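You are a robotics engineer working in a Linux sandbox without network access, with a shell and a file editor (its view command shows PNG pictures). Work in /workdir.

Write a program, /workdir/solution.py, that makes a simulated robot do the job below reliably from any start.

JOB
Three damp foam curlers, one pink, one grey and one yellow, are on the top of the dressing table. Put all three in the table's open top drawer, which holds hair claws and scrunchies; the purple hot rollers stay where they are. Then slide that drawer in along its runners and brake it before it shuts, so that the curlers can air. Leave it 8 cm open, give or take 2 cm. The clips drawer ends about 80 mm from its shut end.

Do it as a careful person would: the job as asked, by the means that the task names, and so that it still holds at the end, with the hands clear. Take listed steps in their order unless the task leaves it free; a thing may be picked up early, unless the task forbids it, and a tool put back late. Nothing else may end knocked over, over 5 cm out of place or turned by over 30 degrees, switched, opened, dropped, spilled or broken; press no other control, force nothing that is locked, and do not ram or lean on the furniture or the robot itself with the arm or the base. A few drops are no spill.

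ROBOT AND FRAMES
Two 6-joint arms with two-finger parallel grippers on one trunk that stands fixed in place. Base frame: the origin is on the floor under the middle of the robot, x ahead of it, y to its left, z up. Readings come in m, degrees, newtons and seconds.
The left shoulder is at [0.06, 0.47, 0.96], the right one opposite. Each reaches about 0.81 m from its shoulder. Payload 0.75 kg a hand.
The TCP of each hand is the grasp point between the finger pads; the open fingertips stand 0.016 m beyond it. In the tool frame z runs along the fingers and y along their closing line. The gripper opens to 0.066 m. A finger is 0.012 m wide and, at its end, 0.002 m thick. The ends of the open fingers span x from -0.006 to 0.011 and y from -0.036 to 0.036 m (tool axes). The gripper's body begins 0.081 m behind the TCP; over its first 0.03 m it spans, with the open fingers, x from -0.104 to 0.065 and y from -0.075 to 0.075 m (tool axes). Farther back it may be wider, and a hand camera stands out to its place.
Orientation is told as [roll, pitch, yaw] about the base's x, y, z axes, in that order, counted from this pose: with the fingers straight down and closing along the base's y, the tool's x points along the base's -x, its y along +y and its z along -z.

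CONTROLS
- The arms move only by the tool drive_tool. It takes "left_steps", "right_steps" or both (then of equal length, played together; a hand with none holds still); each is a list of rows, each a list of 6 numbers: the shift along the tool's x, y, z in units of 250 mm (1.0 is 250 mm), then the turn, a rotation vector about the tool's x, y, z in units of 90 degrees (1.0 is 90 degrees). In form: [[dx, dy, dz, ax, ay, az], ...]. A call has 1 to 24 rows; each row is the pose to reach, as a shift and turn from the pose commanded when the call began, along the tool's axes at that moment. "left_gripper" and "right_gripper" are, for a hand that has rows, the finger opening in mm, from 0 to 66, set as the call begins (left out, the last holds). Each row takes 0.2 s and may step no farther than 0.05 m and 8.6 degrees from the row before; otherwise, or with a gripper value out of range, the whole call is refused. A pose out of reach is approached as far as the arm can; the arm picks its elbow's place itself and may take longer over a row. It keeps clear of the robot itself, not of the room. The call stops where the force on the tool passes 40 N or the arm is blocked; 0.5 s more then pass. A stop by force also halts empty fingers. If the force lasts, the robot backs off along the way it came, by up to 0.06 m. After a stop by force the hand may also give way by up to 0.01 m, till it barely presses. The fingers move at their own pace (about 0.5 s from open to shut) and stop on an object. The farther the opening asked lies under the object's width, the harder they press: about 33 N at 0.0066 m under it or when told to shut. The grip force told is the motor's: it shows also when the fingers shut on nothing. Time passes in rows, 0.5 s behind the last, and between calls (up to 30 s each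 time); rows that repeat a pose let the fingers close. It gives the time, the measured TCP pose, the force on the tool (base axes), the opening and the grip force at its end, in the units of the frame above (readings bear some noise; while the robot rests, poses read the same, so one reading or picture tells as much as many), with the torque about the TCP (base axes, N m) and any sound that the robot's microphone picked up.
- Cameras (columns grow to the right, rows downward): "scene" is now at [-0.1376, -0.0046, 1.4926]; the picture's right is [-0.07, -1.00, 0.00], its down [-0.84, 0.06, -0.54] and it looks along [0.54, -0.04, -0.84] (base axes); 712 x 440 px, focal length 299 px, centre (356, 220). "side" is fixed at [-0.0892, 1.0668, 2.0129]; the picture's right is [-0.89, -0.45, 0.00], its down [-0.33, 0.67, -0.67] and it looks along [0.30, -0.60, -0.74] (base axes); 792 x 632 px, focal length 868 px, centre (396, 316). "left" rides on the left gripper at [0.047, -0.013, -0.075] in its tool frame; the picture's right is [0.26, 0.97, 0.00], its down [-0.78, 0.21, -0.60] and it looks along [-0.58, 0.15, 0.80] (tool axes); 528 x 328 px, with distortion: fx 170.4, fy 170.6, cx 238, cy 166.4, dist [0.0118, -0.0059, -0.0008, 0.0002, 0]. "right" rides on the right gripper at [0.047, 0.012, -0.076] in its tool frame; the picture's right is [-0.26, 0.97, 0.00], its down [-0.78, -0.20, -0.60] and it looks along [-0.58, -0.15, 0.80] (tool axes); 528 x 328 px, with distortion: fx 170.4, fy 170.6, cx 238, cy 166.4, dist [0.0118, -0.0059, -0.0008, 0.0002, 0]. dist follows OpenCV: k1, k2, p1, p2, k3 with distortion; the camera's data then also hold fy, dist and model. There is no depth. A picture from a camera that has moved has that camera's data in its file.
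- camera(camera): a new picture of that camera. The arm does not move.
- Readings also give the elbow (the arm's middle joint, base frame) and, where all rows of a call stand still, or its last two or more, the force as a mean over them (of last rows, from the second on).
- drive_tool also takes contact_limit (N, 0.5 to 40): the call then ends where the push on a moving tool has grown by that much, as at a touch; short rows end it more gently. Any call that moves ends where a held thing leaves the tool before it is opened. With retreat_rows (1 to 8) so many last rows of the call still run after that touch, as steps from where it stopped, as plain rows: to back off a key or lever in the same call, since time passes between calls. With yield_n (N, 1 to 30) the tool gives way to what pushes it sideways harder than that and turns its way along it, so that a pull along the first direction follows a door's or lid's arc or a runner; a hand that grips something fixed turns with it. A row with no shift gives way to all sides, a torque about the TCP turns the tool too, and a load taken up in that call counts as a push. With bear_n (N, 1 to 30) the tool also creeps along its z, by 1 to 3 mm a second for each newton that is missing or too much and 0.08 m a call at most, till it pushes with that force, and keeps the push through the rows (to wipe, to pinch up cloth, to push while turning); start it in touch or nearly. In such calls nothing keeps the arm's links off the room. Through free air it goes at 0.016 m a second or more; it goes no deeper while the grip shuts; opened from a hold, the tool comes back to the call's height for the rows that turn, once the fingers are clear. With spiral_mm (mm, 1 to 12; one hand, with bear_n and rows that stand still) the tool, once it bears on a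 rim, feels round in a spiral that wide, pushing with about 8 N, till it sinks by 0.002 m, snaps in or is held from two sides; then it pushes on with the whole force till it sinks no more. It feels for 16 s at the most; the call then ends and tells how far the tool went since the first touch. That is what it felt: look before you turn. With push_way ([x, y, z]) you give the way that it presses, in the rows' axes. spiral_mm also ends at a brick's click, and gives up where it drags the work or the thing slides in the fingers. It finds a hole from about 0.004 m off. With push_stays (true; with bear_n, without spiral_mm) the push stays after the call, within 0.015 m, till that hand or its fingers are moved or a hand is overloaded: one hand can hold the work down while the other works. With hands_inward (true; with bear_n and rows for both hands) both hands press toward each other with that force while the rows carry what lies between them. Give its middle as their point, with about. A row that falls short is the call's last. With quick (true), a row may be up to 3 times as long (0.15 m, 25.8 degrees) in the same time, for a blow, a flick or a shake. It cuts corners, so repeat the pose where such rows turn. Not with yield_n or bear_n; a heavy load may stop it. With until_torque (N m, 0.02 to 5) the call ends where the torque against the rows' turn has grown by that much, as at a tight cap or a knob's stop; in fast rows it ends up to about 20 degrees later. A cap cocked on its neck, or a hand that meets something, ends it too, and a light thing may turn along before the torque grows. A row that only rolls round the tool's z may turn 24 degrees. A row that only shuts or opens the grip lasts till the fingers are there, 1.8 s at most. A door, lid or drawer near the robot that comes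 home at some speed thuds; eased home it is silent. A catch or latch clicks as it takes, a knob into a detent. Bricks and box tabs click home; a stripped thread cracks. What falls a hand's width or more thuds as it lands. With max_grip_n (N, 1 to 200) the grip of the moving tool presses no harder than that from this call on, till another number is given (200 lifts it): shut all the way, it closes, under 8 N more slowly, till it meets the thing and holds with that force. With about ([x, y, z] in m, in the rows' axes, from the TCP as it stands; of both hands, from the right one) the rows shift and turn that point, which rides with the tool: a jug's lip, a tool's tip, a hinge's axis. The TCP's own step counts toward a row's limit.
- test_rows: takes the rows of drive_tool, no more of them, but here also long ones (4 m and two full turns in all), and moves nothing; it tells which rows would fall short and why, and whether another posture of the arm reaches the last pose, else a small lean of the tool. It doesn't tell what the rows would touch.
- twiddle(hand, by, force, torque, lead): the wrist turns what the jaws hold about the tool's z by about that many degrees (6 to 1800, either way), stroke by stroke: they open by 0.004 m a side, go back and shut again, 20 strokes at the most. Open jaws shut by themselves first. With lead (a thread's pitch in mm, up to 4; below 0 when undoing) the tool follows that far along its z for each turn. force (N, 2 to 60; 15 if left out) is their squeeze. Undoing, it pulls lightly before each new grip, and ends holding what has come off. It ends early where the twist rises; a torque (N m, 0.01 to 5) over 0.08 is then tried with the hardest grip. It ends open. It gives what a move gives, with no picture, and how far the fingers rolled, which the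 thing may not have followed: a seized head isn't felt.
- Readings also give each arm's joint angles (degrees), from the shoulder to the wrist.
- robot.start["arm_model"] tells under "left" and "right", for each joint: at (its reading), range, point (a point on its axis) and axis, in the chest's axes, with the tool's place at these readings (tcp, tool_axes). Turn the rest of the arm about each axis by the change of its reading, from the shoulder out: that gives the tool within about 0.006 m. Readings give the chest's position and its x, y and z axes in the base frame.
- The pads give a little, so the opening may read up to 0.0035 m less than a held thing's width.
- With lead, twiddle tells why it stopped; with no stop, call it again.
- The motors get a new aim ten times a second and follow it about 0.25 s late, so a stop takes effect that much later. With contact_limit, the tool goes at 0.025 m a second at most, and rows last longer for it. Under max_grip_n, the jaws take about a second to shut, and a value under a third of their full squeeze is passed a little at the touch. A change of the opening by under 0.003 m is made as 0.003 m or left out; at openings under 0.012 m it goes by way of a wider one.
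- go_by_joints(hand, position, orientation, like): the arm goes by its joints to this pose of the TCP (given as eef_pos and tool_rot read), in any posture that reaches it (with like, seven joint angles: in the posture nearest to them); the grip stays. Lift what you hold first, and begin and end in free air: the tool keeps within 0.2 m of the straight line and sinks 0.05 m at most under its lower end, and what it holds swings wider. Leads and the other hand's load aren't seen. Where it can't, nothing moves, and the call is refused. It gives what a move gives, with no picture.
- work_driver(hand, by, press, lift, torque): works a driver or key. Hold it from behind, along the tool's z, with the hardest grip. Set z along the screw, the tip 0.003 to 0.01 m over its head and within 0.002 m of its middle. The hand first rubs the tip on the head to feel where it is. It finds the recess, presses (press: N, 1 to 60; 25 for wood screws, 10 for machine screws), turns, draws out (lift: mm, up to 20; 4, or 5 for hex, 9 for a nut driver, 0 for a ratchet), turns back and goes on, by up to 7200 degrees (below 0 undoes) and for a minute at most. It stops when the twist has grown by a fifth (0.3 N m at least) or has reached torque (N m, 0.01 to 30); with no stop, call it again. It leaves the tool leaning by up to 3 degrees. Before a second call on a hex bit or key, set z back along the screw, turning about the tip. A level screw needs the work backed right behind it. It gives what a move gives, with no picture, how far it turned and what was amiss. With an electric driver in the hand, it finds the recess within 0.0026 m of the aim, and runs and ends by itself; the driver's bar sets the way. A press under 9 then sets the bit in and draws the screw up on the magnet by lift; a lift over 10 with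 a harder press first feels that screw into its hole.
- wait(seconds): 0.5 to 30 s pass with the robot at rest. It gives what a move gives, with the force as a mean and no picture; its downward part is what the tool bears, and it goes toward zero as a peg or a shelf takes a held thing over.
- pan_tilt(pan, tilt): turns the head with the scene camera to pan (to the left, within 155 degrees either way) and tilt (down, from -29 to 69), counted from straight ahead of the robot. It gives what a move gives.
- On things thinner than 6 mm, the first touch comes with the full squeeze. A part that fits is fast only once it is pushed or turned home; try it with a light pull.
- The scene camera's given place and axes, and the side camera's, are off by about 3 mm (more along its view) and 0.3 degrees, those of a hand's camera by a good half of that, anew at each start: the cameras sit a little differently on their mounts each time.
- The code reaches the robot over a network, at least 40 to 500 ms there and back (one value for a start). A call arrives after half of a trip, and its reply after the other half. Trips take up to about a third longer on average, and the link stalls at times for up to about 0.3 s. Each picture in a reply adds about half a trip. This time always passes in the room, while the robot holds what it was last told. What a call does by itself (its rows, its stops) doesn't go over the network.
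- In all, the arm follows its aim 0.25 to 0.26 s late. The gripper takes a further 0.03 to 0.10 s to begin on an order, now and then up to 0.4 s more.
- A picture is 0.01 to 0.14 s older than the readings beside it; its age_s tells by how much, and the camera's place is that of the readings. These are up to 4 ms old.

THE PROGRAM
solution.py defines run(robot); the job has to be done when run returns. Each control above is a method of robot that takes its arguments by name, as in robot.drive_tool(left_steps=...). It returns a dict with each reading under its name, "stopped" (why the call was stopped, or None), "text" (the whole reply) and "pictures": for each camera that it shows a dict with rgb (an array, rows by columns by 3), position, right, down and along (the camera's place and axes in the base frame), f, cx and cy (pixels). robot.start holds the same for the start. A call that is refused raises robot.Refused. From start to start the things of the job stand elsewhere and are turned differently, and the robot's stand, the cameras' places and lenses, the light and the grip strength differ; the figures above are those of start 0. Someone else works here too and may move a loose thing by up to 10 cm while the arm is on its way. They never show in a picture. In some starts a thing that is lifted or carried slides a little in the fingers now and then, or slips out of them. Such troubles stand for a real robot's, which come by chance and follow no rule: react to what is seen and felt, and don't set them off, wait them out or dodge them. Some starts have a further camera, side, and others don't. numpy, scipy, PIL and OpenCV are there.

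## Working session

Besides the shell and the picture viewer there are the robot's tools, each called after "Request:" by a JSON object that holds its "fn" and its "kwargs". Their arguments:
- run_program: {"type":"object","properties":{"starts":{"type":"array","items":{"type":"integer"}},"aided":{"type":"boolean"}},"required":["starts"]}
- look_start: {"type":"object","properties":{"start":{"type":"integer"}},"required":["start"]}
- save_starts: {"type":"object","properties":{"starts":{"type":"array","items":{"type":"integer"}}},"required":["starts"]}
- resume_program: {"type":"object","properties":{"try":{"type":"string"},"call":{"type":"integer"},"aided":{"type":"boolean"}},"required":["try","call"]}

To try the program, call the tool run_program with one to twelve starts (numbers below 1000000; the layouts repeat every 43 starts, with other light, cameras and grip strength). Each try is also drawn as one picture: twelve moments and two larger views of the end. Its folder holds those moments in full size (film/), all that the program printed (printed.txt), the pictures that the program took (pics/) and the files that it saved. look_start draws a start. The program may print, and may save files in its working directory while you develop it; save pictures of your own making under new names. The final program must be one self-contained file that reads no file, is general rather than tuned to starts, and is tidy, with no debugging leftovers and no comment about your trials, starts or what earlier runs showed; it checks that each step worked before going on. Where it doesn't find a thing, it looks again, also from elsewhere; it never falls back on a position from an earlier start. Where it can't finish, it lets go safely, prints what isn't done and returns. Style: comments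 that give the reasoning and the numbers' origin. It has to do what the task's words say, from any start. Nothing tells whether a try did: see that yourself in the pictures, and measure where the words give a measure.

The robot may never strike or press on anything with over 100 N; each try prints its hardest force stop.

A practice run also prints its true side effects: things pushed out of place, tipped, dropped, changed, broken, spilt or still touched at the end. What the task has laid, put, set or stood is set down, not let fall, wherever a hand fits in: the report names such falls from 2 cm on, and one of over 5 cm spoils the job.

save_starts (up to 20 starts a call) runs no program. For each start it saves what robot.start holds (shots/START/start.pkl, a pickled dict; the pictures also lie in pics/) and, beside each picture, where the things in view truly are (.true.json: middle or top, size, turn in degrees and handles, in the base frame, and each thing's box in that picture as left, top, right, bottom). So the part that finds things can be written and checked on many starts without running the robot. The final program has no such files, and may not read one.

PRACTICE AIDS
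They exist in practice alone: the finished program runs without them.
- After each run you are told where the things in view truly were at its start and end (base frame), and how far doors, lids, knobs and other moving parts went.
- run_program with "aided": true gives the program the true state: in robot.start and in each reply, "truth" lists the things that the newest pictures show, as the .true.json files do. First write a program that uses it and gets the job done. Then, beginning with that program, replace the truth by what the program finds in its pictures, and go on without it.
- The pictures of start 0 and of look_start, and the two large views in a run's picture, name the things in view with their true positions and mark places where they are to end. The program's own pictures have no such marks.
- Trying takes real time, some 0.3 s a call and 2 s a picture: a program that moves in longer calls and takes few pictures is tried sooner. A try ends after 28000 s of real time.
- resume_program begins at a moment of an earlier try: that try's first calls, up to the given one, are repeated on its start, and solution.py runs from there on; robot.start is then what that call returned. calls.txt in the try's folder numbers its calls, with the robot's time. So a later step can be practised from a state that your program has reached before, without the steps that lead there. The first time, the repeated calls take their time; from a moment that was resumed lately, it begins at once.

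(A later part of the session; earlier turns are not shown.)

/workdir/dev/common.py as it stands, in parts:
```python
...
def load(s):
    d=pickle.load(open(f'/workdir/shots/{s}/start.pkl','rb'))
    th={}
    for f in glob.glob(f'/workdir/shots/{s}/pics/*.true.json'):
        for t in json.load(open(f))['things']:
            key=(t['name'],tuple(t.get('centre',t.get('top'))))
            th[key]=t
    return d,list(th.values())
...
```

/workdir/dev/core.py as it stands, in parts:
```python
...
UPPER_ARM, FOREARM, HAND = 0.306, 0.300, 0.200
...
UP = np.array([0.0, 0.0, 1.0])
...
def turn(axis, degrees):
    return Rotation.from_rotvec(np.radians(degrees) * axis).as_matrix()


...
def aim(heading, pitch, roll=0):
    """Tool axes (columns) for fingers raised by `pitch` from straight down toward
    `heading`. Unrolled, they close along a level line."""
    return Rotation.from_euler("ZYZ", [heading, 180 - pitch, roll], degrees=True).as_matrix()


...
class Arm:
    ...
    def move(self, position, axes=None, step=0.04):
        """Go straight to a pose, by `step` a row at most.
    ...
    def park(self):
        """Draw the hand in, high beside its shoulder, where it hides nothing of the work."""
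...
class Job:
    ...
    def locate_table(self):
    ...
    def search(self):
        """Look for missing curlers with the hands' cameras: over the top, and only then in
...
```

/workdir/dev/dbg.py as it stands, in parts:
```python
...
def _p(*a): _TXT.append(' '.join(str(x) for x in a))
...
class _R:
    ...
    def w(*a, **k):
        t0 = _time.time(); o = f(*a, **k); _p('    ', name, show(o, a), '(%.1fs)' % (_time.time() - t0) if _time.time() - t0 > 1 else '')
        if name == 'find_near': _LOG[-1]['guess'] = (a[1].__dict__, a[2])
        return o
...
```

```bash
cd /workdir/dev && cat > fr.py <<'E'
import glob,re,numpy as np
for d in sorted(glob.glob('/workdir/runs/0*_start*')):
    try: L=open(d+'/trace.txt').read().split('\n')
    except: continue
    ext=[];ret=[];st=[]
    for l in L:
        m=re.search(r'^([\d.]+) l (\S+) at .* F \[(.*?)\] .* q \[(.*?)\](.*)',l)
        if not m or 'slide' in m[2]: continue
        F=np.array(m[3].split(),float);q=np.array(m[4].split(),float)
        if len(q)!=6: continue
        s=np.sin(np.radians(q[2]+.5-11.3)/2)
        r=F[:2]@[np.cos(np.radians(-q[0])),np.sin(np.radians(-q[0]))]
        if 'force' in m[5]: st.append((m[2],int(q[2]),m[5][:8]))
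        if q[2]>75: continue
        A=(np.linalg.norm(F)+.5)*(s*s+.03)/s
        (ext if r<0 else ret).append((round(A,1),int(q[2])))
    print(d.split('/')[-1],'ext',sorted(ext)[::-1][:3],'ret',sorted(ret)[::-1][:3],st)
E
python3 fr.py | sed 's/np.float64//g'; cat kin.py | head -40
```

```text
005_start0 ext [((11.1), 58), ((11.0), 59), ((11.0), 51)] ret [((12.7), 57), ((12.7), 50), ((11.6), 49)] []
007_start1 ext [((12.8), 42), ((12.5), 58), ((12.3), 75)] ret [((14.2), 57), ((13.9), 58), ((13.1), 62)] [('stow<deliver', 60, ' stopped'), ('stow<deliver', 61, ' stopped'), ('stow<deliver', 60, ' stopped'), ('stow<deliver', 63, ' stopped'), ('stow<deliver', 63, ' stopped'), ('stow<deliver', 63, ' stopped'), ('lower<stow', 63, ' stopped'), ('lower<stow', 63, ' stopped'), ('lower<stow', 63, ' stopped'), ('lower<stow', 63, ' stopped'), ('lower<stow', 63, ' stopped'), ('lower<stow', 63, ' stopped'), ('stow<deliver', 54, ' stopped'), ('stow<deliver', 54, ' stopped'), ('stow<deliver', 55, ' stopped'), ('stow<fetch_one', 58, ' stopped'), ('stow<fetch_one', 58, ' stopped'), ('stow<fetch_one', 58, ' stopped'), ('stow<fetch_one', 62, ' stopped'), ('stow<fetch_one', 62, ' stopped'), ('stow<fetch_one', 62, ' stopped'), ('stow<fetch_one', 53, ' stopped'), ('stow<fetch_one', 53, ' stopped'), ('stow<fetch_one', 53, ' stopped'), ('lower<stow', 54, ' stopped'), ('lower<stow', 55, ' stopped'), ('lower<stow', 55, ' stopped'), ('lower<stow', 55, ' stopped'), ('lower<stow', 54, ' stopped'), ('lower<stow', 54, ' stopped'), ('lower<let_go', 45, ' stopped'), ('lower<let_go', 45, ' stopped'), ('lower<let_go', 45, ' stopped'), ('lower<let_go', 45, ' stopped'), ('lower<let_go', 45, ' stopped'), ('lower<let_go', 45, ' stopped'), ('lower<let_go', 45, ' stopped'), ('lower<let_go', 45, ' stopped'), ('lower<let_go',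 45, ' stopped'), ('lower<let_go', 45, ' stopped'), ('lower<let_go', 45, ' stopped'), ('lower<let_go', 45, ' stopped')]
007_start14 ext [((12.9), 58), ((12.5), 57), ((12.5), 53)] ret [((13.9), 60), ((13.6), 61), ((13.5), 57)] [('stow<deliver', 59, ' stopped'), ('stow<deliver', 59, ' stopped'), ('stow<deliver', 59, ' stopped'), ('stow<deliver', 63, ' stopped'), ('stow<deliver', 62, ' stopped'), ('stow<deliver', 62, ' stopped'), ('stow<deliver', 55, ' stopped'), ('stow<deliver', 55, ' stopped'), ('stow<deliver', 55, ' stopped'), ('stow<fetch_one', 59, ' stopped'), ('stow<fetch_one', 59, ' stopped'), ('stow<fetch_one', 58, ' stopped'), ('stow<fetch_one', 63, ' stopped'), ('stow<fetch_one', 62, ' stopped'), ('stow<fetch_one', 63, ' stopped'), ('stow<fetch_one', 55, ' stopped'), ('stow<fetch_one', 55, ' stopped'), ('stow<fetch_one', 55, ' stopped'), ('lower<let_go', 47, ' stopped'), ('lower<let_go', 47, ' stopped'), ('lower<let_go', 47, ' stopped'), ('lower<let_go', 47, ' stopped'), ('lower<let_go', 47, ' stopped'), ('lower<let_go', 47, ' stopped'), ('lower<let_go', 47, ' stopped'), ('lower<let_go', 47, ' stopped'), ('lower<let_go', 47, ' stopped'), ('lower<let_go', 47, ' stopped'), ('lower<let_go', 47, ' stopped'), ('lower<let_go', 47, ' stopped')]
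007_start21 ext [((12.0), 62), ((11.8), 43), ((11.6), 75)] ret [((13.0), 54), ((6.6), 56), ((3.6), 54)] [('stow<deliver', 56, ' stopped'), ('stow<deliver', 55, ' stopped'), ('stow<deliver', 55, ' stopped'), ('stow<deliver', 82, ' stopped'), ('stow<deliver', 89, ' stopped'), ('lower<stow', 88, ' stopped'), ('lower<stow', 88, ' stopped'), ('lower<stow', 88, ' stopped'), ('lower<stow', 88, ' stopped'), ('lower<stow', 88, ' stopped'), ('lower<stow', 88, ' stopped')]
007_start3 ext [((13.5), 48), ((13.3), 49), ((13.1), 48)] ret [((14.2), 73), ((14.1), 75), ((13.8), 74)] []
008_start14 ext [((12.4), 55), ((11.7), 57), ((11.5), 59)] ret [] []
009_start0 ext [((11.3), 50), ((11.2), 60), ((11.2), 48)] ret [((12.9), 56), ((11.7), 74), ((11.7), 51)] []
009_start1 ext [((12.9), 50), ((12.8), 49), ((12.5), 74)] ret [((14.2), 64), ((13.5), 63), ((13.1), 69)] []
009_start14 ext [((13.6), 55), ((13.0), 50), ((12.9), 58)] ret [((15.2), 72), ((14.6), 56), ((14.5), 75)] []
009_start19 ext [((11.8), 56), ((11.7), 55), ((11.7), 55)] ret [((13.3), 58), ((12.3), 61), ((4.0), 57)] []
009_start21 ext [((12.4), 45), ((12.1), 71), ((11.8), 55)] ret [((13.0), 54), ((5.3), 70), ((3.8), 69)] []
009_start39 ext [((11.0), 71), ((10.6), 71), ((10.3), 72)] ret [((4.9), 74), ((4.3), 72)] []
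010_start14 ext [] ret [] []
011_start14 ext [] ret [] []
012_start10 ext [((11.5), 75), ((11.4), 63), ((4.3), 69)] ret [((4.2), 68), ((4.1), 75)] []
012_start11 ext [((13.5), 48), ((13.5), 40), ((13.3), 55)] ret [((15.0), 62), ((14.5), 65), ((14.3), 62)] [('pick<fetch_one', 40, ' row 2 (')]
012_start15 ext [((11.8), 40), ((11.7), 43), ((11.6), 53)] ret [((13.6), 67), ((13.1), 73), ((13.1), 72)] []
012_start22 ext [((12.1), 55), ((11.9), 71), ((11.8), 52)] ret [((13.9), 75), ((13.9), 74), ((12.5), 62)] []
012_start27 ext [((11.9), 45), ((11.7), 38), ((11.5), 45)] ret [((13.7), 63), ((13.4), 67), ((13.3), 66)] []
012_start30 ext [((13.0), 75), ((12.6), 61), ((12.5), 74)] ret [((13.3), 73), ((13.0), 65), ((12.1), 66)] []
012_start31 ext [((12.1), 66), ((12.1), 65), ((12.1), 51)] ret [((13.7), 57), ((9.5), 65), ((4.2), 61)] []
012_start7 ext [((12.6), 54), ((12.2), 60), ((12.2), 54)] ret [((13.8), 70), ((13.6), 71), ((13.5), 70)] []
from common import *
from scipy.spatial.transform import Rotation as Ro
np.set_printoptions(precision=0,suppress=True,linewidth=200)
def aim(h,p,roll=0):
    return (Ro.from_euler('ZY',[h,180-p],degrees=True)*Ro.from_euler('z',roll,degrees=True)).as_matrix()
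def ik(S,p,R):
    W=p-0.1997*R[:,2]-S; az=np.arctan2(W[1],W[0]); d=np.linalg.norm(W); ph=np.arcsin(W[2]/d); a,b=0.3059,0.3
    up=ph+np.arccos(min(1,(a*a+d*d-b*b)/(2*a*d))); fo=ph-np.arccos(min(1,(b*b+d*d-a*a)/(2*b*d)))
    F=Ro.from_euler('ZY',[az,-fo]).as_matrix(); H=np.c_[R[:,2],R[:,1],-R[:,0]]
    q=Ro.from_matrix(F.T@H).as_euler('XYX',degrees=True)
    q2=90-11.31-np.degrees(up)
    return np.r_[np.degrees(az),q2,90-q2-np.degrees(fo),q,d*1000]
def path(S,poses):
    Q=[]
    for (p0,R0),(p1,R1) in zip(poses,poses[1:]):
        w=Ro.from_matrix(R0.T@R1).as_rotvec()
        for t in np.linspace(0,1,20): Q.append(ik(S,p0+t*(p1-p0),R0@Ro.from_rotvec(t*w).as_matrix()))
    Q=np.array(Q); Q[:,[3,5]]=np.unwrap(Q[:,[3,5]],period=360,axis=0)
    return Q
if __name__=='__main__':
  L=np.array([.06,.47,.96]); Rr=L*[1,-1,1]
  print(aim(0,0))
  for s in (0,4,14,3,1):
    d,th=load(s); o,T=frame(th); yaw=np.degrees(np.arctan2(T[0,1],T[0,0]))
    vs=np.linspace(-.1,.1,21); P=np.array([[.145,v,1.0] for v in vs])@T+o; H=P[np.argmin(abs(P[:,1]))]
    for al in (30,60,90):
      e=20
      c=np.array([.35,.35,.96])@T+o; hd=np.degrees(np.arctan2(*(c-L)[1::-1]))
      for sg in (1,-1):
        th_=90+e-al
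        Q=path(L,[(c,aim(hd,45)),(H,aim(-90,th_,0)),(H,aim(-90,th_,90*sg)),(H,aim(-90,th_,180*sg))])
        print(s,'L',al,sg,Q.min(0),Q.max(0),Q[-1])
    pl=np.array([.17,-.03,.715])@T+o
    for sg in (1,-1):
      Q=path(Rr,[(np.array([.3,-.5,1.13]),aim(0,0)),(H-[0,.1,0],aim(90,70,90*sg)),(H,aim(90,70,90*sg)),(H-[0,.08,0],aim(90,70,90*sg)),(pl+[0,0,.25],aim(yaw+90,0)),(pl,aim(yaw+90,0))])
      print(s,'R',sg,Q.min(0),Q.max(0),Q[39],H.round(2)*100)
```

```bash
cd /workdir/dev && cat common.py && cat > fr2.py <<'E'
from common import *
from scipy.spatial.transform import Rotation as Ro
np.set_printoptions(precision=2,suppress=True,linewidth=220)
d,th=load(11); M=d['arm_model']['left']; print(M)
E
python3 fr2.py
```

```text
import pickle, json, glob, os, numpy as np
def load(s):
    d=pickle.load(open(f'/workdir/shots/{s}/start.pkl','rb'))
    th={}
    for f in glob.glob(f'/workdir/shots/{s}/pics/*.true.json'):
        for t in json.load(open(f))['things']:
            key=(t['name'],tuple(t.get('centre',t.get('top'))))
            th[key]=t
    return d,list(th.values())
def starts():
    return sorted(int(x) for x in os.listdir('/workdir/shots'))
def frame(th):
    """origin: handle at start (z=0); u: into table; v: left"""
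    h=[t for t in th if t['name']=='clips drawer' and 'handles' in t][0]
    tp=[t for t in th if t['name']=='clips drawer' and 'top' in t][0]
    o=np.array(h['handles'][0]); u=np.array(tp['top'])-o; u[2]=0; u/=np.linalg.norm(u); o[2]=0
    return o,np.array([u,[-u[1],u[0],0],[0,0,1]])
import cv2
def proj(p,P):
    P=np.asarray(P,float); d=P-p['position']
    z=d@p['along']; x=d@p['right']/z; y=d@p['down']/z
    if 'dist' in p:
        k1,k2,p1,p2,k3=p['dist']; r=x*x+y*y; g=1+k1*r+k2*r*r+k3*r**3
        x,y=x*g+2*p1*x*y+p2*(r+2*x*x), y*g+p1*(r+2*y*y)+2*p2*x*y
    return np.stack([p['cx']+p['f']*x,p['cy']+p.get('fy',p['f'])*y],-1)
def samp(im,uv):
    return cv2.remap(im,uv[...,0].astype('f4'),uv[...,1].astype('f4'),cv2.INTER_LINEAR)
def runlog(r):
    f=glob.glob(f'/workdir/runs/{int(r):03d}_*/log.pkl')[0]; L=pickle.load(open(f,'rb'))
    for d in L:
        d['cam'],d['p']=list(d['pictures'].items())[0]
        if d['p']['rgb'].ndim<3: d['p']['rgb']=cv2.imdecode(d['p']['rgb'],1)
    return L
def rl(r,s):
    L=pickle.load(open(f'/workdir/runs/{r:03d}_start{s}/log.pkl','rb'))
    for d in L:
        d['cam'],d['p']=list(d['pictures'].items())[0]; d['p']['rgb']=cv2.imdecode(d['p']['rgb'],1)
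    W={d['cam']:d['white'] for d in L if d['white'] is not None}
    for d in L: d['white']=W.get(d['cam'])
    return L
{'at': [-42.84, 2.49, 0.0, 86.6, -0.01, 93.05, -42.88], 'range': [[-175.0, 175.0], [-104.0, 70.0], [0.0, 0.0], [2.0, 178.0], [-175.0, 175.0], [-105.0, 126.0], [-175.0, 175.0]], 'point': [[0.06, 0.47, -0.048], [0.06, 0.47, 0.0], [0.06, 0.47, 0.0], [0.1132, 0.5193, 0.2971], [0.2598, 0.6553, 0.3003], [0.3331, 0.7233, 0.3019], [0.3303, 0.7207, 0.1972]], 'axis': [[0.0, 0.0, -1.0], [-0.68, 0.7332, 0.0], [0.0, 0.0, 0.0], [-0.68, 0.7332, 0.0], [-0.7331, -0.6799, -0.0159], [-0.68, 0.7332, 0.0002], [0.0275, 0.0253, 0.9993]], 'slides': [False, False, False, False, False, False, False], 'tcp': [0.3277, 0.7183, 0.1023], 'tool_axes': [[-0.9996, 0.0002, 0.0267], [-0.0005, 0.9997, -0.0253], [-0.0267, -0.0253, -0.9993]]}
```

```bash
cd /workdir/dev && cat > fr2.py <<'E'
from common import *
from scipy.spatial.transform import Rotation as Ro
np.set_printoptions(precision=2,suppress=True,linewidth=220)
d,th=load(11); M=d['arm_model']['left']
def jac(q):
    P=np.array(M['point']);A=np.array(M['axis']);t=np.array(M['tcp'])
    for i in (0,1,3,4,5,6):
        R=Ro.from_rotvec(A[i]*np.radians(q[i]-M['at'][i])).as_matrix()
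        P[i+1:]=(P[i+1:]-P[i])@R.T+P[i];A[i+1:]=A[i+1:]@R.T;t=R@(t-P[i])+P[i]
    k=[0,1,3,4,5,6]
    return np.vstack([np.cross(A[k],t-P[k]).T,A[k].T])
if __name__=='__main__':
  for s in (11,27):
    L=pickle.load(open(f'/workdir/runs/012_start{s}/log.pkl','rb'))
    for i,e in enumerate(L):
        if 'left' not in e['pictures']: continue
        q=e['left_joint angles'];J=jac(q);w=np.r_[e['left_ft_force'],e['left_ft_torque']]
        U,S,V=np.linalg.svd(J)
        print(s,i,np.int32(q)[[1,3,4,5]],round(np.linalg.norm(w[:3]),1),'smin %.3f'%S[-1],*[ (V.T@((S*S+l*l)/S*(U.T@w)))[[1,2,4] if l!=.05 else slice(None)] for l in (0,.03,.05)])
E
python3 fr2.py
```

```text
11 2 [24 74  0 50] 8.3 smin 0.126 [-3.58 -3.4  -1.09] [-3.57 -3.43 -1.07] [ 0.24 -3.56 -3.5   0.   -1.02 -0.02]
11 3 [28 76  0 45] 7.5 smin 0.130 [-3.3  -3.06 -0.91] [-3.29 -3.09 -0.89] [ 0.2  -3.28 -3.15  0.01 -0.84  0.01]
11 4 [34 73  0 43] 21.3 smin 0.124 [1.15 5.84 4.07] [1.08 5.96 4.02] [ 0.32  0.96  6.17  0.04  3.94 -0.01]
11 5 [37 69  0 43] 22.6 smin 0.117 [1.61 6.2  4.29] [1.54 6.33 4.23] [ 0.21  1.4   6.57 -0.    4.13 -0.02]
11 13 [32 63  0 48] 9.3 smin 0.105 [-4.32 -3.81 -1.36] [-4.3  -3.87 -1.32] [ 0.18 -4.27 -3.96  0.02 -1.26 -0.01]
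11 14 [39 61  0 45] 25.6 smin 0.103 [2.38 6.68 4.4 ] [2.29 6.86 4.31] [0.07 2.12 7.17 0.1  4.16 0.05]
11 15 [44 55  0 45] 28.8 smin 0.091 [2.39 7.   5.07] [2.27 7.22 4.97] [0.32 2.06 7.62 0.13 4.78 0.03]
11 16 [49 49  0 46] 28.4 smin 0.079 [2.69 6.52 4.76] [2.55 6.78 4.63] [-0.25  2.32  7.23  0.01  4.41  0.03]
11 24 [ 37  69 -43  26] 8.1 smin 0.083 [-3.94 -3.49 -0.74] [-3.92 -3.53 -0.72] [-0.73 -3.91 -3.6  -0.35 -0.68 -0.08]
11 25 [ 45  62 -41  25] 26.0 smin 0.075 [-0.93  4.13  2.99] [-1.03  4.3   2.93] [-1.82 -1.2   4.61 -0.13  2.83  0.27]
11 26 [ 54  46 -32  28] 32.0 smin 0.063 [0.55 4.8  3.53] [0.39 5.11 3.4 ] [-1.95  0.11  5.66 -0.21  3.17  0.45]
11 27 [ 61  35 -28  32] 36.9 smin 0.048 [0.53 4.46 4.08] [0.27 4.97 3.86] [-2.39 -0.2   5.87 -0.47  3.47  0.6 ]
27 2 [ 38  50 -25  74] 5.5 smin 0.081 [-2.51 -1.82 -0.4 ] [-2.5  -1.85 -0.37] [ 0.54 -2.48 -1.91 -0.37 -0.33 -0.12]
27 3 [ 40  57 -26  65] 7.2 smin 0.093 [-3.54 -2.63 -0.61] [-3.53 -2.67 -0.58] [ 0.46 -3.51 -2.74 -0.3  -0.54 -0.03]
27 4 [ 44  54 -25  65] 23.3 smin 0.088 [1.52 5.43 4.64] [1.42 5.62 4.56] [-1.84  1.25  5.94  0.22  4.43  0.14]
27 5 [ 46  53 -25  63] 18.6 smin 0.086 [-0.25  3.49  3.73] [-0.34  3.63  3.67] [-1.22 -0.48  3.89  0.08  3.57  0.05]
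27 13 [23 76  0 49] 6.3 smin 0.129 [-2.99 -2.43 -0.56] [-2.99 -2.45 -0.54] [-0.15 -2.99 -2.49 -0.14 -0.5  -0.05]
27 14 [28 77  0 44] 6.7 smin 0.131 [-3.46 -2.48 -0.47] [-3.46 -2.5  -0.45] [ 0.07 -3.46 -2.53 -0.   -0.41  0.  ]
27 15 [33 73  0 43] 18.3 smin 0.125 [0.88 4.96 3.49] [0.82 5.06 3.45] [0.72 0.72 5.24 0.1  3.37 0.  ]
27 16 [37 70  0 42] 18.4 smin 0.118 [0.79 4.77 3.44] [0.73 4.87 3.4 ] [ 0.66  0.62  5.06  0.15  3.32 -0.01]
27 25 [37 69  0 17] 5.9 smin 0.096 [-3.32 -2.57 -0.81] [-3.32 -2.59 -0.79] [-0.22 -3.32 -2.63 -0.04 -0.76 -0.02]
27 26 [46 61  0 17] 23.6 smin 0.101 [0.03 4.11 2.24] [-0.06  4.27  2.16] [-0.84 -0.21  4.56 -0.06  2.03 -0.03]
27 27 [55 45  0 24] 30.2 smin 0.071 [0.68 4.51 3.01] [0.53 4.81 2.86] [ 0.57  0.25  5.35  0.02  2.6  -0.03]
27 28 [60 38  0 26] 32.6 smin 0.058 [0.58 4.19 3.15] [0.38 4.6  2.95] [0.26 0.01 5.32 0.11 2.59 0.08]
27 29 [61 35  0 28] 32.7 smin 0.051 [0.26 3.75 3.11] [0.03 4.21 2.89] [ 0.77 -0.39  5.03  0.06  2.49 -0.03]
```

```bash
cd /workdir/dev && cat > fr3.py <<'E'
from fr2 import *
import re
from scipy.optimize import least_squares
def rows(d):
    prev=None;o=[]
    for l in open(d+'/trace.txt'):
        m=re.search(r'^([\d.]+) l (\S+) at .* F \[(.*?)\] .* q \[(.*?)\](.*)',l)
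        if not m: continue
        F=np.array(m[3].split(),float);q=np.array(m[4].split(),float);F+=.5*np.sign(F);q+=.5*np.sign(q)
        if prev is not None and 'slide' not in m[2] and not m[5].strip():
            dq=q-prev
            if abs(dq[1])>=2 and abs(dq[2])>=2: o.append((jac(np.insert(q,2,0))[:3],np.sign(dq),F,q,dq,m[2]))
        prev=q
    return o
for s in (11,27,15,22):
    R=rows(f'/workdir/runs/012_start{s}')
    def pred(x,J,sg): return -np.linalg.solve(J@J.T+x[6]**2*np.eye(3),J@(x[:6]*sg))
    def res(x): return np.concatenate([pred(x,J,sg)-F for J,sg,F,*_ in R])
    f=least_squares(res,[1,3,2,.3,.3,.1,.02],loss='soft_l1')
    print(s,len(R),f.x,np.std(f.fun),np.median(abs(f.fun)))
    if s==11:
        for J,sg,F,q,dq,w in R:
            if np.linalg.norm(F)>20: print(q,dq,F,pred(f.x,J,sg),w)
E
python3 fr3.py
```

```text
11 32 [   -1.81     4.42     5.12     1.3     -0.56 -1446.31    -0.  ] 6.6251008107697515 3.397268614680464
[22.5 22.5 72.5 -1.5 56.5  0. ] [ 56.   43.  -25.   -1.5 -47.   33.5] [-18.5   8.5  -4.5] [-19.09   3.91   3.71] approach<pick
[21.5 34.5 73.5  0.  43.5  0. ] [ 0.  6. -3.  0. -2.  0.] [-20.5   7.5   0. ] [-19.17   7.55   7.54] close_in<pick
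[21.5 37.5 69.5  0.  43.5  0. ] [ 0.  3. -4.  0.  0.  0.] [-21.5   8.5   0. ] [-20.84   8.21   7.84] close_in<pick
[21.5 20.5 73.5  0.  55.5  0. ] [  0. -15.   9.   0.   2.   0.] [22.5 -8.5  4.5] [17.92 -7.06 -3.26] pick<fetch_one
[40.5 38.5 48.5 -1.5 47.5  0. ] [ 19.   18.  -25.   -1.5  -8.    0. ] [-24.5  20.5  -8.5] [-19.63  12.68   2.05] bring_over_drawer<hand_over
[ 44.5  51.5  31.5  32.5  66.5 -50.5] [  4.   13.  -17.   34.   19.  -50.5] [-25.5  24.5  -7.5] [-14.67  16.28   2.45] bring_over_drawer<hand_over
[40.5 45.5 62.5 84.5 48.5 -9.5] [ -4.  -6.  31.  52. -18.  41.] [ 22.5 -19.5  -4.5] [ 17.33 -19.98  -3.73] hand_over<deliver
[40.5 42.5 65.5 86.5 47.5 78.5] [ 0. -3.  3.  2. -1. 88.] [ 21.5 -17.5  -4.5] [ 16.57 -23.34  -3.23] hand_over<deliver
[35.5 36.5 81.5 93.5 51.5 65.5] [ -5.  -6.  16.   7.   4. -13.] [ 18.5 -14.5  -6.5] [ 15.8  -16.08  -4.28] take_from<hand_over
[ 23.5  21.5  91.5  85.5  63.5 -18.5] [-12. -15.  10.  -8.  12. -84.] [ 18.5 -10.5  -2.5] [ 17.42 -13.07  -1.16] hand_over<deliver
[25.5 32.5 58.5  0.  55.5  0. ] [ 62.   56.  -41.   -3.5 -47.   36.5] [-22.5  11.5  -6.5] [-19.53   5.77   3.3 ] approach<pick
[26.5 39.5 61.5  0.  45.5  0. ] [ 1.  7. -2.  0. -3.  0.] [-22.5  11.5  -2.5] [-20.6    7.27   6.13] close_in<pick
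[25.5 44.5 55.5  0.  45.5  0. ] [-1.  5. -6.  0.  0.  0.] [-26.5  12.5  -1.5] [-20.5   12.67   6.64] close_in<pick
[25.5 49.5 49.5  0.  46.5  0. ] [ 0.  5. -6.  0.  1.  0.] [-25.5  12.5  -1.5] [-23.66  11.28   7.34] close_in<pick
[25.5 31.5 57.5  0.  55.5  0. ] [  0. -17.  13.   0.   0.   0.] [ 26.5 -12.5   4.5] [19.72 -9.41 -2.69] pick<fetch_one
[40.5 37.5 49.5 -1.5 47.5  0. ] [15.   6.  -8.  -1.5 -8.   0. ] [-22.5  19.5  -7.5] [-19.58  12.61   1.95] bring_over_drawer<hand_over
[ 44.5  50.5  33.5  33.5  65.5 -51.5] [  4.   13.  -16.   35.   18.  -51.5] [-26.5  25.5  -7.5] [-14.81  16.57   2.47] bring_over_drawer<hand_over
[40.5 45.5 62.5 82.5 47.5 -7.5] [ -4.  -5.  29.  49. -18.  44.] [ 21.5 -18.5  -4.5] [ 17.53 -20.03  -4.  ] hand_over<deliver
[40.5 42.5 64.5 83.5 46.5 82.5] [ 0. -3.  2.  1. -1. 90.] [ 16.5 -13.5  -4.5] [ 16.79 -23.34  -3.27] hand_over<deliver
[35.5 36.5 80.5 91.5 51.5 67.5] [ -5.  -6.  16.   8.   5. -15.] [ 18.5 -14.5  -6.5] [ 15.68 -15.9   -4.21] take_from<hand_over
[ 26.5  34.5  64.5 -32.5  34.5  40.5] [ 63.  58. -35. -36. -68.  77.] [-20.5  10.5  -2.5] [-27.1    6.81   3.42] approach<pick
[ 25.5  45.5  62.5 -41.5  25.5  49.5] [-2.  8. -7.  2. -1. -4.] [-23.5  11.5   2.5] [-26.2   12.02   7.03] close_in<pick
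[ 24.5  54.5  46.5 -32.5  28.5  40.5] [ -1.   9. -16.   9.   3.  -9.] [-29.5  13.5   1.5] [-32.42  14.4    7.04] close_in<pick
[ 23.5  61.5  35.5 -28.5  32.5  35.5] [ -1.   7. -11.   4.   4.  -5.] [-33.5  15.5   1.5] [-33.44  14.18   7.26] close_in<pick
27 32 [    -2.4       4.59      4.04      0.55     -1.23 -18440.47      0.06] 6.128827717563428 3.2792289070832528
15 34 [   -1.19     4.2      3.93     2.11    -0.91 -3856.38     0.  ] 7.393289535492066 3.227339651090319
22 31 [-0.93  4.8   3.71  1.34 -0.54  0.1  -0.  ] 7.460281142290637 3.118983678779464
```

```bash
cd /workdir/dev && cat >> fr3.py <<'E'
print('---- first three joints')
for s in (11,27,15,22,7,30,31,10):
    R=rows(f'/workdir/runs/012_start{s}')
    def pred(x,J,sg):
        J=J[:,:3]; return -np.linalg.solve(J@J.T+x[5]**2*np.eye(3),J@(x[:3]*sg+[0,x[3],x[4]]))
    def res(x): return np.concatenate([pred(x,J,sg)-F for J,sg,F,*_ in R])
    f=least_squares(res,[1,3,2,0,0,.02],loss='soft_l1')
    print(s,len(R),f.x,np.std(f.fun),np.median(abs(f.fun)))
    if s==11:
        for J,sg,F,q,dq,w in R:
            print(q[1:3],sg[:3],F,pred(f.x,J,sg),J[:,:3].T@F,w)
E
python3 fr3.py | sed -n '/----/,$p'
```

```text
---- first three jointsTraceback (most recent call last):
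  File "/workdir/dev/fr3.py", line 30, in <module>
    f=least_squares(res,[1,3,2,0,0,.02],loss='soft_l1')
    return func(*args, **kwargs)
    vector_fun = VectorFunction(
        fun_wrapped,
    ...<6 lines>...
        workers=workers
    )
    self._update_fun()
    ~~~~~~~~~~~~~~~~^^
    self.f = self.fun_wrapped(xp_copy(self.x))
             ~~~~~~~~~~~~~~~~^^^^^^^^^^^^^^^^^
    return np.atleast_1d(self.fun(x))
                         ~~~~~~~~^^^
    return self.f(x, *self.args, **self.kwargs)
           ~~~~~~^^^^^^^^^^^^^^^^^^^^^^^^^^^^^^
  File "/workdir/dev/fr3.py", line 29, in res
    def res(x): return np.concatenate([pred(x,J,sg)-F for J,sg,F,*_ in R])
                                       ~~~~^^^^^^^^
  File "/workdir/dev/fr3.py", line 28, in pred
    J=J[:,:3]; return -np.linalg.solve(J@J.T+x[5]**2*np.eye(3),J@(x[:3]*sg+[0,x[3],x[4]]))
                                                                  ~~~~~^~~
ValueError: operands could not be broadcast together with shapes (3,) (6,) 
```

```bash
cd /workdir/dev && sed -i 's/x\[:3\]\*sg+/x[:3]*sg[:3]+/' fr3.py && python3 fr3.py | sed -n '/----/,$p'
```

```text
---- first three joints
11 32 [-0.85  2.27  3.52 -2.43 -2.11  0.05] 5.983728688384695 2.0891691115205404
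[22.5 72.5] [ 1.  1. -1.] [-18.5   8.5  -4.5] [-20.58   6.72  -2.59] [-0.53  1.46  5.87] approach<pick
[24.5 74.5] [0. 1. 1.] [ 3.5 -2.5  7.5] [ 5.47 -2.27  0.11] [ 0.56 -4.2  -3.9 ] approach<pick
[28.5 76.5] [-1.  1.  1.] [ 3.5 -1.5  6.5] [ 6.   -0.81 -0.35] [ 0.07 -3.86 -3.48] close_in<pick
[34.5 73.5] [ 0.  1. -1.] [-20.5   7.5   0. ] [-20.54   8.09   1.46] [0.32 1.19 5.85] close_in<pick
[37.5 69.5] [ 0.  1. -1.] [-21.5   8.5   0. ] [-21.29   8.38   1.66] [-0.02  1.38  6.04] close_in<pick
[35.5 64.5] [ 0. -1. -1.] [-3.5  0.  -9.5] [-10.58   4.17  -7.44] [0.78 5.84 4.41] pick<fetch_one
[20.5 73.5] [ 0. -1.  1.] [22.5 -8.5  4.5] [17.14 -6.75 -5.86] [-0.19 -0.91 -6.44] pick<fetch_one
[38.5 48.5] [ 1.  1. -1.] [-24.5  20.5  -8.5] [-22.43  17.29  -3.74] [0.09 3.39 7.72] bring_over_drawer<hand_over
[51.5 31.5] [ 1.  1. -1.] [-25.5  24.5  -7.5] [-22.46  27.54  -2.67] [3.74 3.83 6.75] bring_over_drawer<hand_over
[45.5 62.5] [-1. -1.  1.] [ 22.5 -19.5  -4.5] [ 15.12 -18.04  -5.96] [-4.29  3.59 -2.55] hand_over<deliver
[42.5 65.5] [ 0. -1.  1.] [ 21.5 -17.5  -4.5] [ 14.01 -18.6   -5.43] [-4.5   4.01 -2.11] hand_over<deliver
[36.5 81.5] [-1. -1.  1.] [ 18.5 -14.5  -6.5] [ 13.92 -14.39  -6.94] [-3.02  4.29 -2.02] take_from<hand_over
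[21.5 91.5] [-1. -1.  1.] [ 18.5 -10.5  -2.5] [ 15.22 -11.76  -5.39] [-2.6   3.25 -2.61] hand_over<deliver
[-23.5  99.5] [-1. -1.  1.] [ -7.5  -6.5 -13.5] [14.74 14.04 -4.33] [0.29 1.42 5.25] park<survey
[32.5 58.5] [ 1.  1. -1.] [-22.5  11.5  -6.5] [-22.88   9.4   -2.55] [-0.43  2.8   7.  ] approach<pick
[39.5 61.5] [ 1.  1. -1.] [-22.5  11.5  -2.5] [-22.7    9.84   0.58] [-0.16  2.37  6.66] close_in<pick
[44.5 55.5] [-1.  1. -1.] [-26.5  12.5  -1.5] [-23.26  12.51   1.16] [0.08 2.29 6.96] close_in<pick
[49.5 49.5] [ 0.  1. -1.] [-25.5  12.5  -1.5] [-25.47  12.14   1.93] [-0.21  2.77  6.62] close_in<pick
[31.5 57.5] [ 0. -1.  1.] [ 26.5 -12.5   4.5] [18.47 -8.81 -5.  ] [-0.08 -0.83 -6.48] pick<fetch_one
[37.5 49.5] [ 1.  1. -1.] [-22.5  19.5  -7.5] [-22.15  17.05  -3.87] [-0.26  2.73  7.01] bring_over_drawer<hand_over
[50.5 33.5] [ 1.  1. -1.] [-26.5  25.5  -7.5] [-21.91  27.    -2.66] [3.94 3.74 7.04] bring_over_drawer<hand_over
[45.5 62.5] [-1. -1.  1.] [ 21.5 -18.5  -4.5] [ 15.05 -17.79  -6.15] [-4.07  3.41 -2.49] hand_over<deliver
[42.5 64.5] [ 0. -1.  1.] [ 16.5 -13.5  -4.5] [ 14.1  -18.51  -5.43] [-3.36  3.77 -1.2 ] hand_over<deliver
[36.5 80.5] [-1. -1.  1.] [ 18.5 -14.5  -6.5] [ 13.96 -14.44  -6.87] [-3.02  4.33 -1.97] take_from<hand_over
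[21.5 90.5] [-1. -1.  1.] [13.5 -7.5 -3.5] [ 15.24 -11.75  -5.37] [-1.95  3.24 -1.29] hand_over<deliver
[-23.5  99.5] [-1. -1.  1.] [ -6.5  -6.5 -13.5] [14.74 14.04 -4.33] [0.42 1.56 5.15] park<survey
[34.5 64.5] [ 1.  1. -1.] [-20.5  10.5  -2.5] [-24.21   8.07  -2.37] [-1.57  0.58  4.95] approach<pick
[37.5 69.5] [1. 1. 1.] [ 4.5 -1.5  6.5] [ 5.77 -3.73 -0.14] [-0.21 -4.35 -3.8 ] approach<pick
[45.5 62.5] [-1.  1. -1.] [-23.5  11.5   2.5] [-24.81  10.74   1.02] [-1.67 -0.64  4.39] close_in<pick
[54.5 46.5] [-1.  1. -1.] [-29.5  13.5   1.5] [-30.13  12.51   1.19] [-1.7   0.33  4.82] close_in<pick
[61.5 35.5] [-1.  1. -1.] [-33.5  15.5   1.5] [-34.86  13.61   2.03] [-2.53  1.09  4.88] close_in<pick
[-23.5  99.5] [-1. -1.  1.] [ 1.5 -1.5 -9.5] [14.48 14.33 -4.39] [0.48 2.21 2.75] park<let_go
27 32 [-1.57  2.    2.82 -2.38 -1.61 -0.02] 5.873357522652731 1.6524484095837435
15 34 [-1.02  2.6   2.36 -2.58 -1.84 -0.  ] 7.57861140749254 2.5958645978732307
22 31 [-0.24  2.88  2.24 -1.41 -1.42  0.  ] 7.234412498512412 2.955819666255773
7 34 [-0.95  2.82  2.24 -1.51 -1.12  0.04] 6.927282562097525 2.8028388766437606
30 36 [ 0.79  3.94  3.95 -1.23 -0.9  -0.14] 6.5503335152982025 1.7822000446230006
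31 31 [-0.05  2.95  2.15 -0.89 -0.82 -0.  ] 6.1887295438387735 2.5237498648032304
10 31 [ 0.86  4.13  3.54 -0.76 -0.46  0.27] 5.1242444666408575 1.283880107891903
```

```bash
cd /workdir/dev && cat build.sh x2.py && cat > x3.py <<'E'

def _do(self):
    self.locate_table()
    arm = self.arms[0]
    def go(span, step, pitch=55, swing=10, z=0.09):
        axes = aim(-25 + swing, pitch)
        w = arm.shoulder + turn(UP, -25) @ [np.sqrt(span**2 - z**2), 0, z]
        for k in range(5):
            try:
                arm.move(w + HAND * axes[:, 2], axes, step); return
            except Mishap as m:
                _p('   STOP', str(m)[-150:], 'span', np.linalg.norm(arm.position - HAND*arm.axes[:,2] - arm.shoulder).round(4))
    go(0.53, 0.04, z=0.2)
    for far in (0.592, 0.599):
      for step in (0.04, 0.02, 0.008):
        _p('== far', far, 'step', step)
        go(far, step, z=0.17); go(0.54, step, z=0.2)
    arm.park()
Job.do = _do
E
./build.sh x3.py
```

```text
#!/bin/bash
cd /workdir/dev; if [ "$1" = final ]; then cp core.py ../solution.py; else cat core.py dbg.py $1 > ../solution.py; fi; python3 -m py_compile ../solution.py && echo built

def _run(robot):
    j=Job(robot); j.stow_curlers=lambda: (j.survey(), j.waiting.clear())
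    j.do(); print('\n'.join(l[:120] for l in _TXT if 'slide_drawer<do' in l or 'find_opening' in l))
built
```

Request:
{"fn": "run_program", "kwargs": {"starts": [11,14], "aided": true}}

```text
start 11: the program ran to its end; ended at 54 s after 23 calls; force stops 4, the hardest at 40 N; side effects: none; picture: runs/013_start11/film.png
truly, at the start (base frame, m): foam curler middle [0.661, 0.172, 0.891], turned 100.0 degrees; clips drawer top [0.617, -0.145, 0.665], turned -87.0 degrees; foam curler middle [0.626, 0.241, 0.891], turned -85.0 degrees; foam curler middle [0.747, 0.21, 0.891], turned -5.0 degrees; clips drawer middle [0.548, -0.149, 0.699], slid to 0.21 (shut 0.0, open 0.385); hot roller middle [0.604, 0.675, 0.891], turned -87.0 degrees; powder compact lid middle [0.587, 0.805, 0.875], turned to -0.0 degrees (shut 0.0, open 125.0); powder compact middle [0.587, 0.805, 0.866], turned -73.0 degrees; hot roller middle [0.608, 0.606, 0.891], turned -87.0 degrees; hot roller middle [0.612, 0.536, 0.891], turned -87.0 degrees; makeup brush middle [0.602, -0.037, 0.866], turned -87.0 degrees; nail polish cap middle [0.641, -0.214, 0.902], turned -87.0 degrees; scrunchie middle [0.428, -0.081, 0.675], turned -89.0 degrees; hair claw middle [0.414, 0.007, 0.688], turned -91.0 degrees; nail polish bottle middle [0.641, -0.214, 0.879], turned -87.0 degrees; scrunchie middle [0.431, -0.183, 0.675], turned -84.0 degrees
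truly, at the end (base frame, m): foam curler middle [0.661, 0.172, 0.891], turned 100.0 degrees; clips drawer top [0.617, -0.145, 0.665], turned -87.0 degrees; foam curler middle [0.626, 0.241, 0.891], turned -85.0 degrees; foam curler middle [0.747, 0.21, 0.891], turned -5.0 degrees; clips drawer middle [0.548, -0.149, 0.699], slid to 0.21 (shut 0.0, open 0.385); hot roller middle [0.608, 0.606, 0.891], turned -87.0 degrees; hot roller middle [0.604, 0.675, 0.891], turned -87.0 degrees; hot roller middle [0.612, 0.536, 0.891], turned -87.0 degrees
truly, parts that move: clips drawer slides from 0 (shut) to 385 (open) mm: 210 at the start, 210 to 210 on the way, 210 at the end; powder compact lid turns from 0 (shut) to 125 (open) degrees: -0 at the start, -0 to -0 on the way, -0 at the end; hair claw jaw turns from 0 (shut) to 42 (open) degrees: -0 at the start, -0 to -0 on the way, -0 at the end; battery cover turns from 0 (shut) to 100 (open) degrees: -0 at the start, -0 to -0 on the way, -0 at the end; mirror light key slides from 0 (shut) to 2 (open) mm: -0 at the start, -0 to -0 on the way, -0 at the end; makeup mirror head turns from 0 (shut) to 40 (open) degrees: 0 at the start, 0 to 0 on the way, 0 at the end; hair dryer switch slides from 0 (shut) to 16 (open) mm: -0 at the start, -0 to -0 on the way, -0 at the end
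Not done: the pink curler is not seen in the drawer; the grey curler is not seen in the drawer; the yellow curler is not seen in the drawer; the drawer does not stand 8 cm open.

start 14: the program ran to its end; ended at 49 s after 26 calls; force stops 7, the hardest at 40 N; side effects: none; picture: runs/013_start14/film.png
truly, at the start (base frame, m): foam curler middle [0.732, 0.324, 0.891], turned -69.0 degrees; clips drawer top [0.636, -0.029, 0.665], turned -86.0 degrees; foam curler middle [0.628, 0.266, 0.891], turned 174.0 degrees; foam curler middle [0.663, 0.329, 0.891], turned -92.0 degrees; clips drawer middle [0.568, -0.034, 0.699], slid to 0.21 (shut 0.0, open 0.385); nail polish cap middle [0.662, -0.097, 0.902], turned -86.0 degrees; makeup brush middle [0.62, 0.079, 0.866], turned -86.0 degrees; nail polish bottle middle [0.662, -0.097, 0.879], turned -86.0 degrees; scrunchie middle [0.451, -0.069, 0.675], turned -83.0 degrees; scrunchie middle [0.446, 0.033, 0.675], turned -88.0 degrees; hair claw jaw middle [0.414, 0.121, 0.68], turned to -0.0 degrees (shut 0.0, open 42.0)
truly, at the end (base frame, m): foam curler middle [0.732, 0.324, 0.891], turned -69.0 degrees; clips drawer top [0.636, -0.029, 0.665], turned -86.0 degrees; foam curler middle [0.628, 0.266, 0.891], turned 174.0 degrees; foam curler middle [0.663, 0.329, 0.891], turned -92.0 degrees; clips drawer middle [0.568, -0.034, 0.699], slid to 0.21 (shut 0.0, open 0.385); hot roller middle [0.622, 0.652, 0.891], turned -86.0 degrees; rechargeable battery middle [0.601, 0.52, 0.867], turned -86.0 degrees; hot roller middle [0.618, 0.721, 0.891], turned -86.0 degrees
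truly, parts that move: clips drawer slides from 0 (shut) to 385 (open) mm: 210 at the start, 210 to 210 on the way, 210 at the end; hair claw jaw turns from 0 (shut) to 42 (open) degrees: -0 at the start, -0 to -0 on the way, -0 at the end; hair dryer switch slides from 0 (shut) to 16 (open) mm: -0 at the start, -0 to -0 on the way, -0 at the end; mirror light key slides from 0 (shut) to 2 (open) mm: -0 at the start, -0 to -0 on the way, -0 at the end; battery cover turns from 0 (shut) to 100 (open) degrees: -0 at the start, -0 to -0 on the way, -0 at the end; makeup mirror head turns from 0 (shut) to 40 (open) degrees: 0 at the start, 0 to 0 on the way, 0 at the end
Not done: the pink curler is not seen in the drawer; the grey curler is not seen in the drawer; the yellow curler is not seen in the drawer; the drawer does not stand 8 cm open.
```

```bash
cd /workdir/runs && cat 013_start11/trace.txt 013_start14/trace.txt | cut -c1-220
```

```text
1.8 l park<locate_table at [ 263  603 1128] err [-3.4  3.4  1.1] 0deg F [10  7  9] op 0.066 q [-33 -20  97   0 103 -33] 
6.2 r park<locate_table at [ 258 -601 1124] err [ 1.8 -1.   5.5] 1deg F [ -7   4 -10] op 0.066 q [-34 -21  99   1 102 -34] 
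  [pic 0 scene] 
     find_table (array([ 558.8, -145. ]), 2.9, 0.2112) 
15.3 l go<_do at [ 116  361 1039] err [ 8.1  0.4 -2.2] 2deg F [-19  10  -3] op 0.066 q [ 25  27  70 -18  30  22] 
== far 0.592 step 0.04
16.9 l go<_do at [ 191  319 1021] err [-6.2 -3.2 -1.3] 1deg F [-33  16  -7] op 0.066 q [ 25  50  33 -12  40  15] 
18.5 l go<_do at [ 138  353 1020] err [17.1  0.6 18.9] 2deg F [ 25 -12   2] op 0.066 q [ 24  33  64 -15  30  18] 
== far 0.592 step 0.02
20.3 l go<_do at [ 188  327 1039] err [-17.6   3.5 -16.2] 1deg F [-29  15  -8] op 0.066 q [ 24  48  35 -12  41  15] 
22.3 l go<_do at [ 135  351 1022] err [16.9 -1.5 16.3] 2deg F [ 25 -13   2] op 0.066 q [ 25  32  65 -17  30  21] 
== far 0.592 step 0.008
25.4 l go<_do at [ 185  322 1040] err [-18.   -2.5 -17.8] 2deg F [-28  12  -6] op 0.066 q [ 25  47  36 -11  40  14] 
27.3 l go<_do at [ 178  326 1020] err [ -9.8 -12.3  56.7] 1deg F [-31  14  -7] op 0.066 q [ 25  45  43 -12  37  16] row 5 (left hand): the force on the tool passed its limit at 40 N (the readings
   STOP n row 5 (left hand): the force on the tool passed its limit at 40 N (the readings are from after the stop); the commanded pose is now the measured one span 0.5827
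30.3 l go<_do at [ 134  351 1021] err [17.5 -1.5 15.8] 2deg F [ 25 -12   1] op 0.066 q [ 25  32  65 -15  30  19] 
== far 0.599 step 0.04
31.9 l go<_do at [ 193  322 1040] err [-18.5   1.1 -16.8] 2deg F [-31  14  -7] op 0.066 q [ 25  52  28 -11  44  14] 
33.5 l go<_do at [ 135  353 1018] err [19.8  0.8 18.1] 2deg F [ 23 -11   1] op 0.066 q [ 25  32  65 -17  30  20] 
== far 0.599 step 0.02
35.6 l go<_do at [ 194  320 1055] err [-32.   -0.5 -25.1] 3deg F [ 0 -1  4] op 0.066 q [ 25  52  25 -11  45  14] 
37.1 l go<_do at [ 183  325 1025] err [-16.9 -11.4  58.7] 0deg F [-30  14  -7] op 0.066 q [ 25  47  38 -12  40  15] row 3 (left hand): the force on the tool passed its limit at 40 N (the readings
   STOP n row 3 (left hand): the force on the tool passed its limit at 40 N (the readings are from after the stop); the commanded pose is now the measured one span 0.5883
39.1 l go<_do at [ 137  351 1021] err [16.1 -1.5 17.8] 2deg F [ 26 -13   3] op 0.066 q [ 25  33  64 -15  31  19] 
== far 0.599 step 0.008
42.2 l go<_do at [ 192  322 1039] err [-16.7   0.5 -17.7] 2deg F [-33  16  -8] op 0.066 q [ 25  50  31 -12  42  14] 
43.9 l go<_do at [ 186  325 1016] err [-11.  -10.6  66.1] 0deg F [-29  14  -7] op 0.066 q [ 25  48  38 -13  39  15] row 4 (left hand): the force on the tool passed its limit at 40 N (the readings
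   STOP n row 4 (left hand): the force on the tool passed its limit at 40 N (the readings are from after the stop); the commanded pose is now the measured one span 0.5891
45.6 l go<_do at [ 179  328 1005] err [ 2.7 -9.7 65.7] 2deg F [-30  14  -5] op 0.066 q [ 25  46  43 -13  38  16] row 4 (left hand): the force on the tool passed its limit at 40 N (the readings
   STOP n row 4 (left hand): the force on the tool passed its limit at 40 N (the readings are from after the stop); the commanded pose is now the measured one span 0.5818
48.9 l go<_do at [ 136  353 1022] err [16.3  0.4 16.9] 2deg F [ 26 -12   3] op 0.066 q [ 25  32  64 -16  31  20] 
53.6 l park<_do at [-264  764 1124] err [4.5 4.6 5.8] 3deg F [  0  -1 -10] op 0.066 q [-37 -21  99   3 102 -36] 
1.4 l park<locate_table at [ 262  603 1127] err [-2.4  3.1  2.6] 1deg F [10  7  9] op 0.066 q [-33 -20  97   0 103 -33] 
5.8 r park<locate_table at [ 257 -599 1122] err [2.7 0.3 7.5] 2deg F [ -6   6 -10] op 0.066 q [-34 -21  99   1 102 -34] 
  [pic 0 scene] 
     find_table (array([581., -35.]), 3.6, 0.2104) 
13.3 l go<_do at [  92  250 1040] err [ 7.6 -0.9 -1.7] 2deg F [-19  10  -2] op 0.066 q [ 25  27  70 -19  29  22] 
== far 0.592 step 0.04
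14.5 l go<_do at [ 166  208 1013] err [-0.5 -3.3  3.1] 0deg F [-33  15  -6] op 0.066 q [ 25  51  32 -12  42  14] 
15.5 l go<_do at [156 216 996] err [  7.8 -10.6  73.2] 2deg F [-28  14  -6] op 0.066 q [ 25  47  41 -12  38  15] row 3 (left hand): the force on the tool passed its limit at 40 N (the readings
   STOP n row 3 (left hand): the force on the tool passed its limit at 40 N (the readings are from after the stop); the commanded pose is now the measured one span 0.584
16.8 l go<_do at [ 112  241 1020] err [16.3 -0.9 19. ] 2deg F [ 26 -11   3] op 0.066 q [ 25  33  64 -16  31  20] 
== far 0.592 step 0.02
18.2 l go<_do at [ 159  214 1040] err [-17.8  -0.5 -18.7] 2deg F [-32  15  -8] op 0.066 q [ 25  47  37 -12  40  15] 
19.6 l go<_do at [ 111  240 1021] err [16.7 -2.  18. ] 2deg F [ 26 -13   3] op 0.066 q [ 25  32  64 -16  30  19] 
== far 0.592 step 0.008
22.2 l go<_do at [ 159  215 1041] err [-18.6   0.8 -19.8] 2deg F [-33  15  -8] op 0.066 q [ 24  47  37 -12  40  14] 
23.5 l go<_do at [ 155  218 1020] err [-10.   -9.2  58.4] 0deg F [-31  13  -7] op 0.066 q [ 24  45  42 -12  38  15] row 4 (left hand): the force on the tool passed its limit at 40 N (the readings
   STOP n row 4 (left hand): the force on the tool passed its limit at 40 N (the readings are from after the stop); the commanded pose is now the measured one span 0.5835
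26.1 l go<_do at [ 111  242 1020] err [17.9 -0.9 17.5] 2deg F [ 26 -12   2] op 0.066 q [ 24  32  64 -15  31  18] 
== far 0.599 step 0.04
27.3 l go<_do at [ 168  213 1038] err [-16.6   3.3 -16.5] 2deg F [-31  15  -8] op 0.066 q [ 24  51  30 -12  43  15] 
28.5 l go<_do at [ 158  217 1015] err [-8.7 -9.3 63.6] 1deg F [-29  15  -6] op 0.066 q [ 24  47  40 -12  39  15] row 3 (left hand): the force on the tool passed its limit at 40 N (the readings
   STOP n row 3 (left hand): the force on the tool passed its limit at 40 N (the readings are from after the stop); the commanded pose is now the measured one span 0.5863
29.8 l go<_do at [ 113  242 1022] err [14.7 -0.1 18.6] 2deg F [ 27 -12   2] op 0.066 q [ 24  33  63 -16  31  19] 
== far 0.599 step 0.02
31.4 l go<_do at [ 166  210 1041] err [-18.8  -0.7 -19.5] 2deg F [-32  15  -7] op 0.066 q [ 25  50  31 -11  42  14] 
32.5 l go<_do at [ 159  214 1017] err [-10.4 -11.5  64. ] 0deg F [-32  15  -7] op 0.066 q [ 25  47  39 -12  39  15] row 3 (left hand): the force on the tool passed its limit at 40 N (the readings
   STOP n row 3 (left hand): the force on the tool passed its limit at 40 N (the readings are from after the stop); the commanded pose is now the measured one span 0.5875
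34.1 l go<_do at [ 111  242 1022] err [16.8 -0.1 16.6] 2deg F [ 26 -12   3] op 0.066 q [ 25  32  64 -16  31  19] 
== far 0.599 step 0.008
37.2 l go<_do at [ 167  212 1041] err [-18.7   1.5 -18.5] 2deg F [-33  15  -8] op 0.066 q [ 25  50  30 -12  42  14] 
38.5 l go<_do at [ 164  213 1020] err [-16.1 -10.7  67. ] 0deg F [-32  16  -7] op 0.066 q [ 25  49  35 -12  41  15] row 4 (left hand): the force on the tool passed its limit at 40 N (the readings
   STOP n row 4 (left hand): the force on the tool passed its limit at 40 N (the readings are from after the stop); the commanded pose is now the measured one span 0.5927
39.7 l go<_do at [ 159  216 1000] err [ 3.  -9.8 73.4] 2deg F [-30  14  -5] op 0.066 q [ 25  48  39 -13  39  16] row 4 (left hand): the force on the tool passed its limit at 40 N (the readings
   STOP n row 4 (left hand): the force on the tool passed its limit at 40 N (the readings are from after the stop); the commanded pose is now the measured one span 0.5869
41.2 l go<_do at [152 219 984] err [20.8 -9.1 76.9] 4deg F [-31  14  -5] op 0.066 q [ 25  47  44 -13  38  16] row 5 (left hand): the force on the tool passed its limit at 40 N (the readings
   STOP n row 5 (left hand): the force on the tool passed its limit at 40 N (the readings are from after the stop); the commanded pose is now the measured one span 0.5805
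44.6 l go<_do at [ 110  242 1021] err [17.6 -1.1 16.8] 2deg F [ 25 -13   3] op 0.066 q [ 25  32  64 -15  31  18] 
49.0 l park<_do at [-288  656 1121] err [8.2 1.8 9. ] 3deg F [ 0  0 -9] op 0.066 q [-37 -22 101   3 101 -36] 
```

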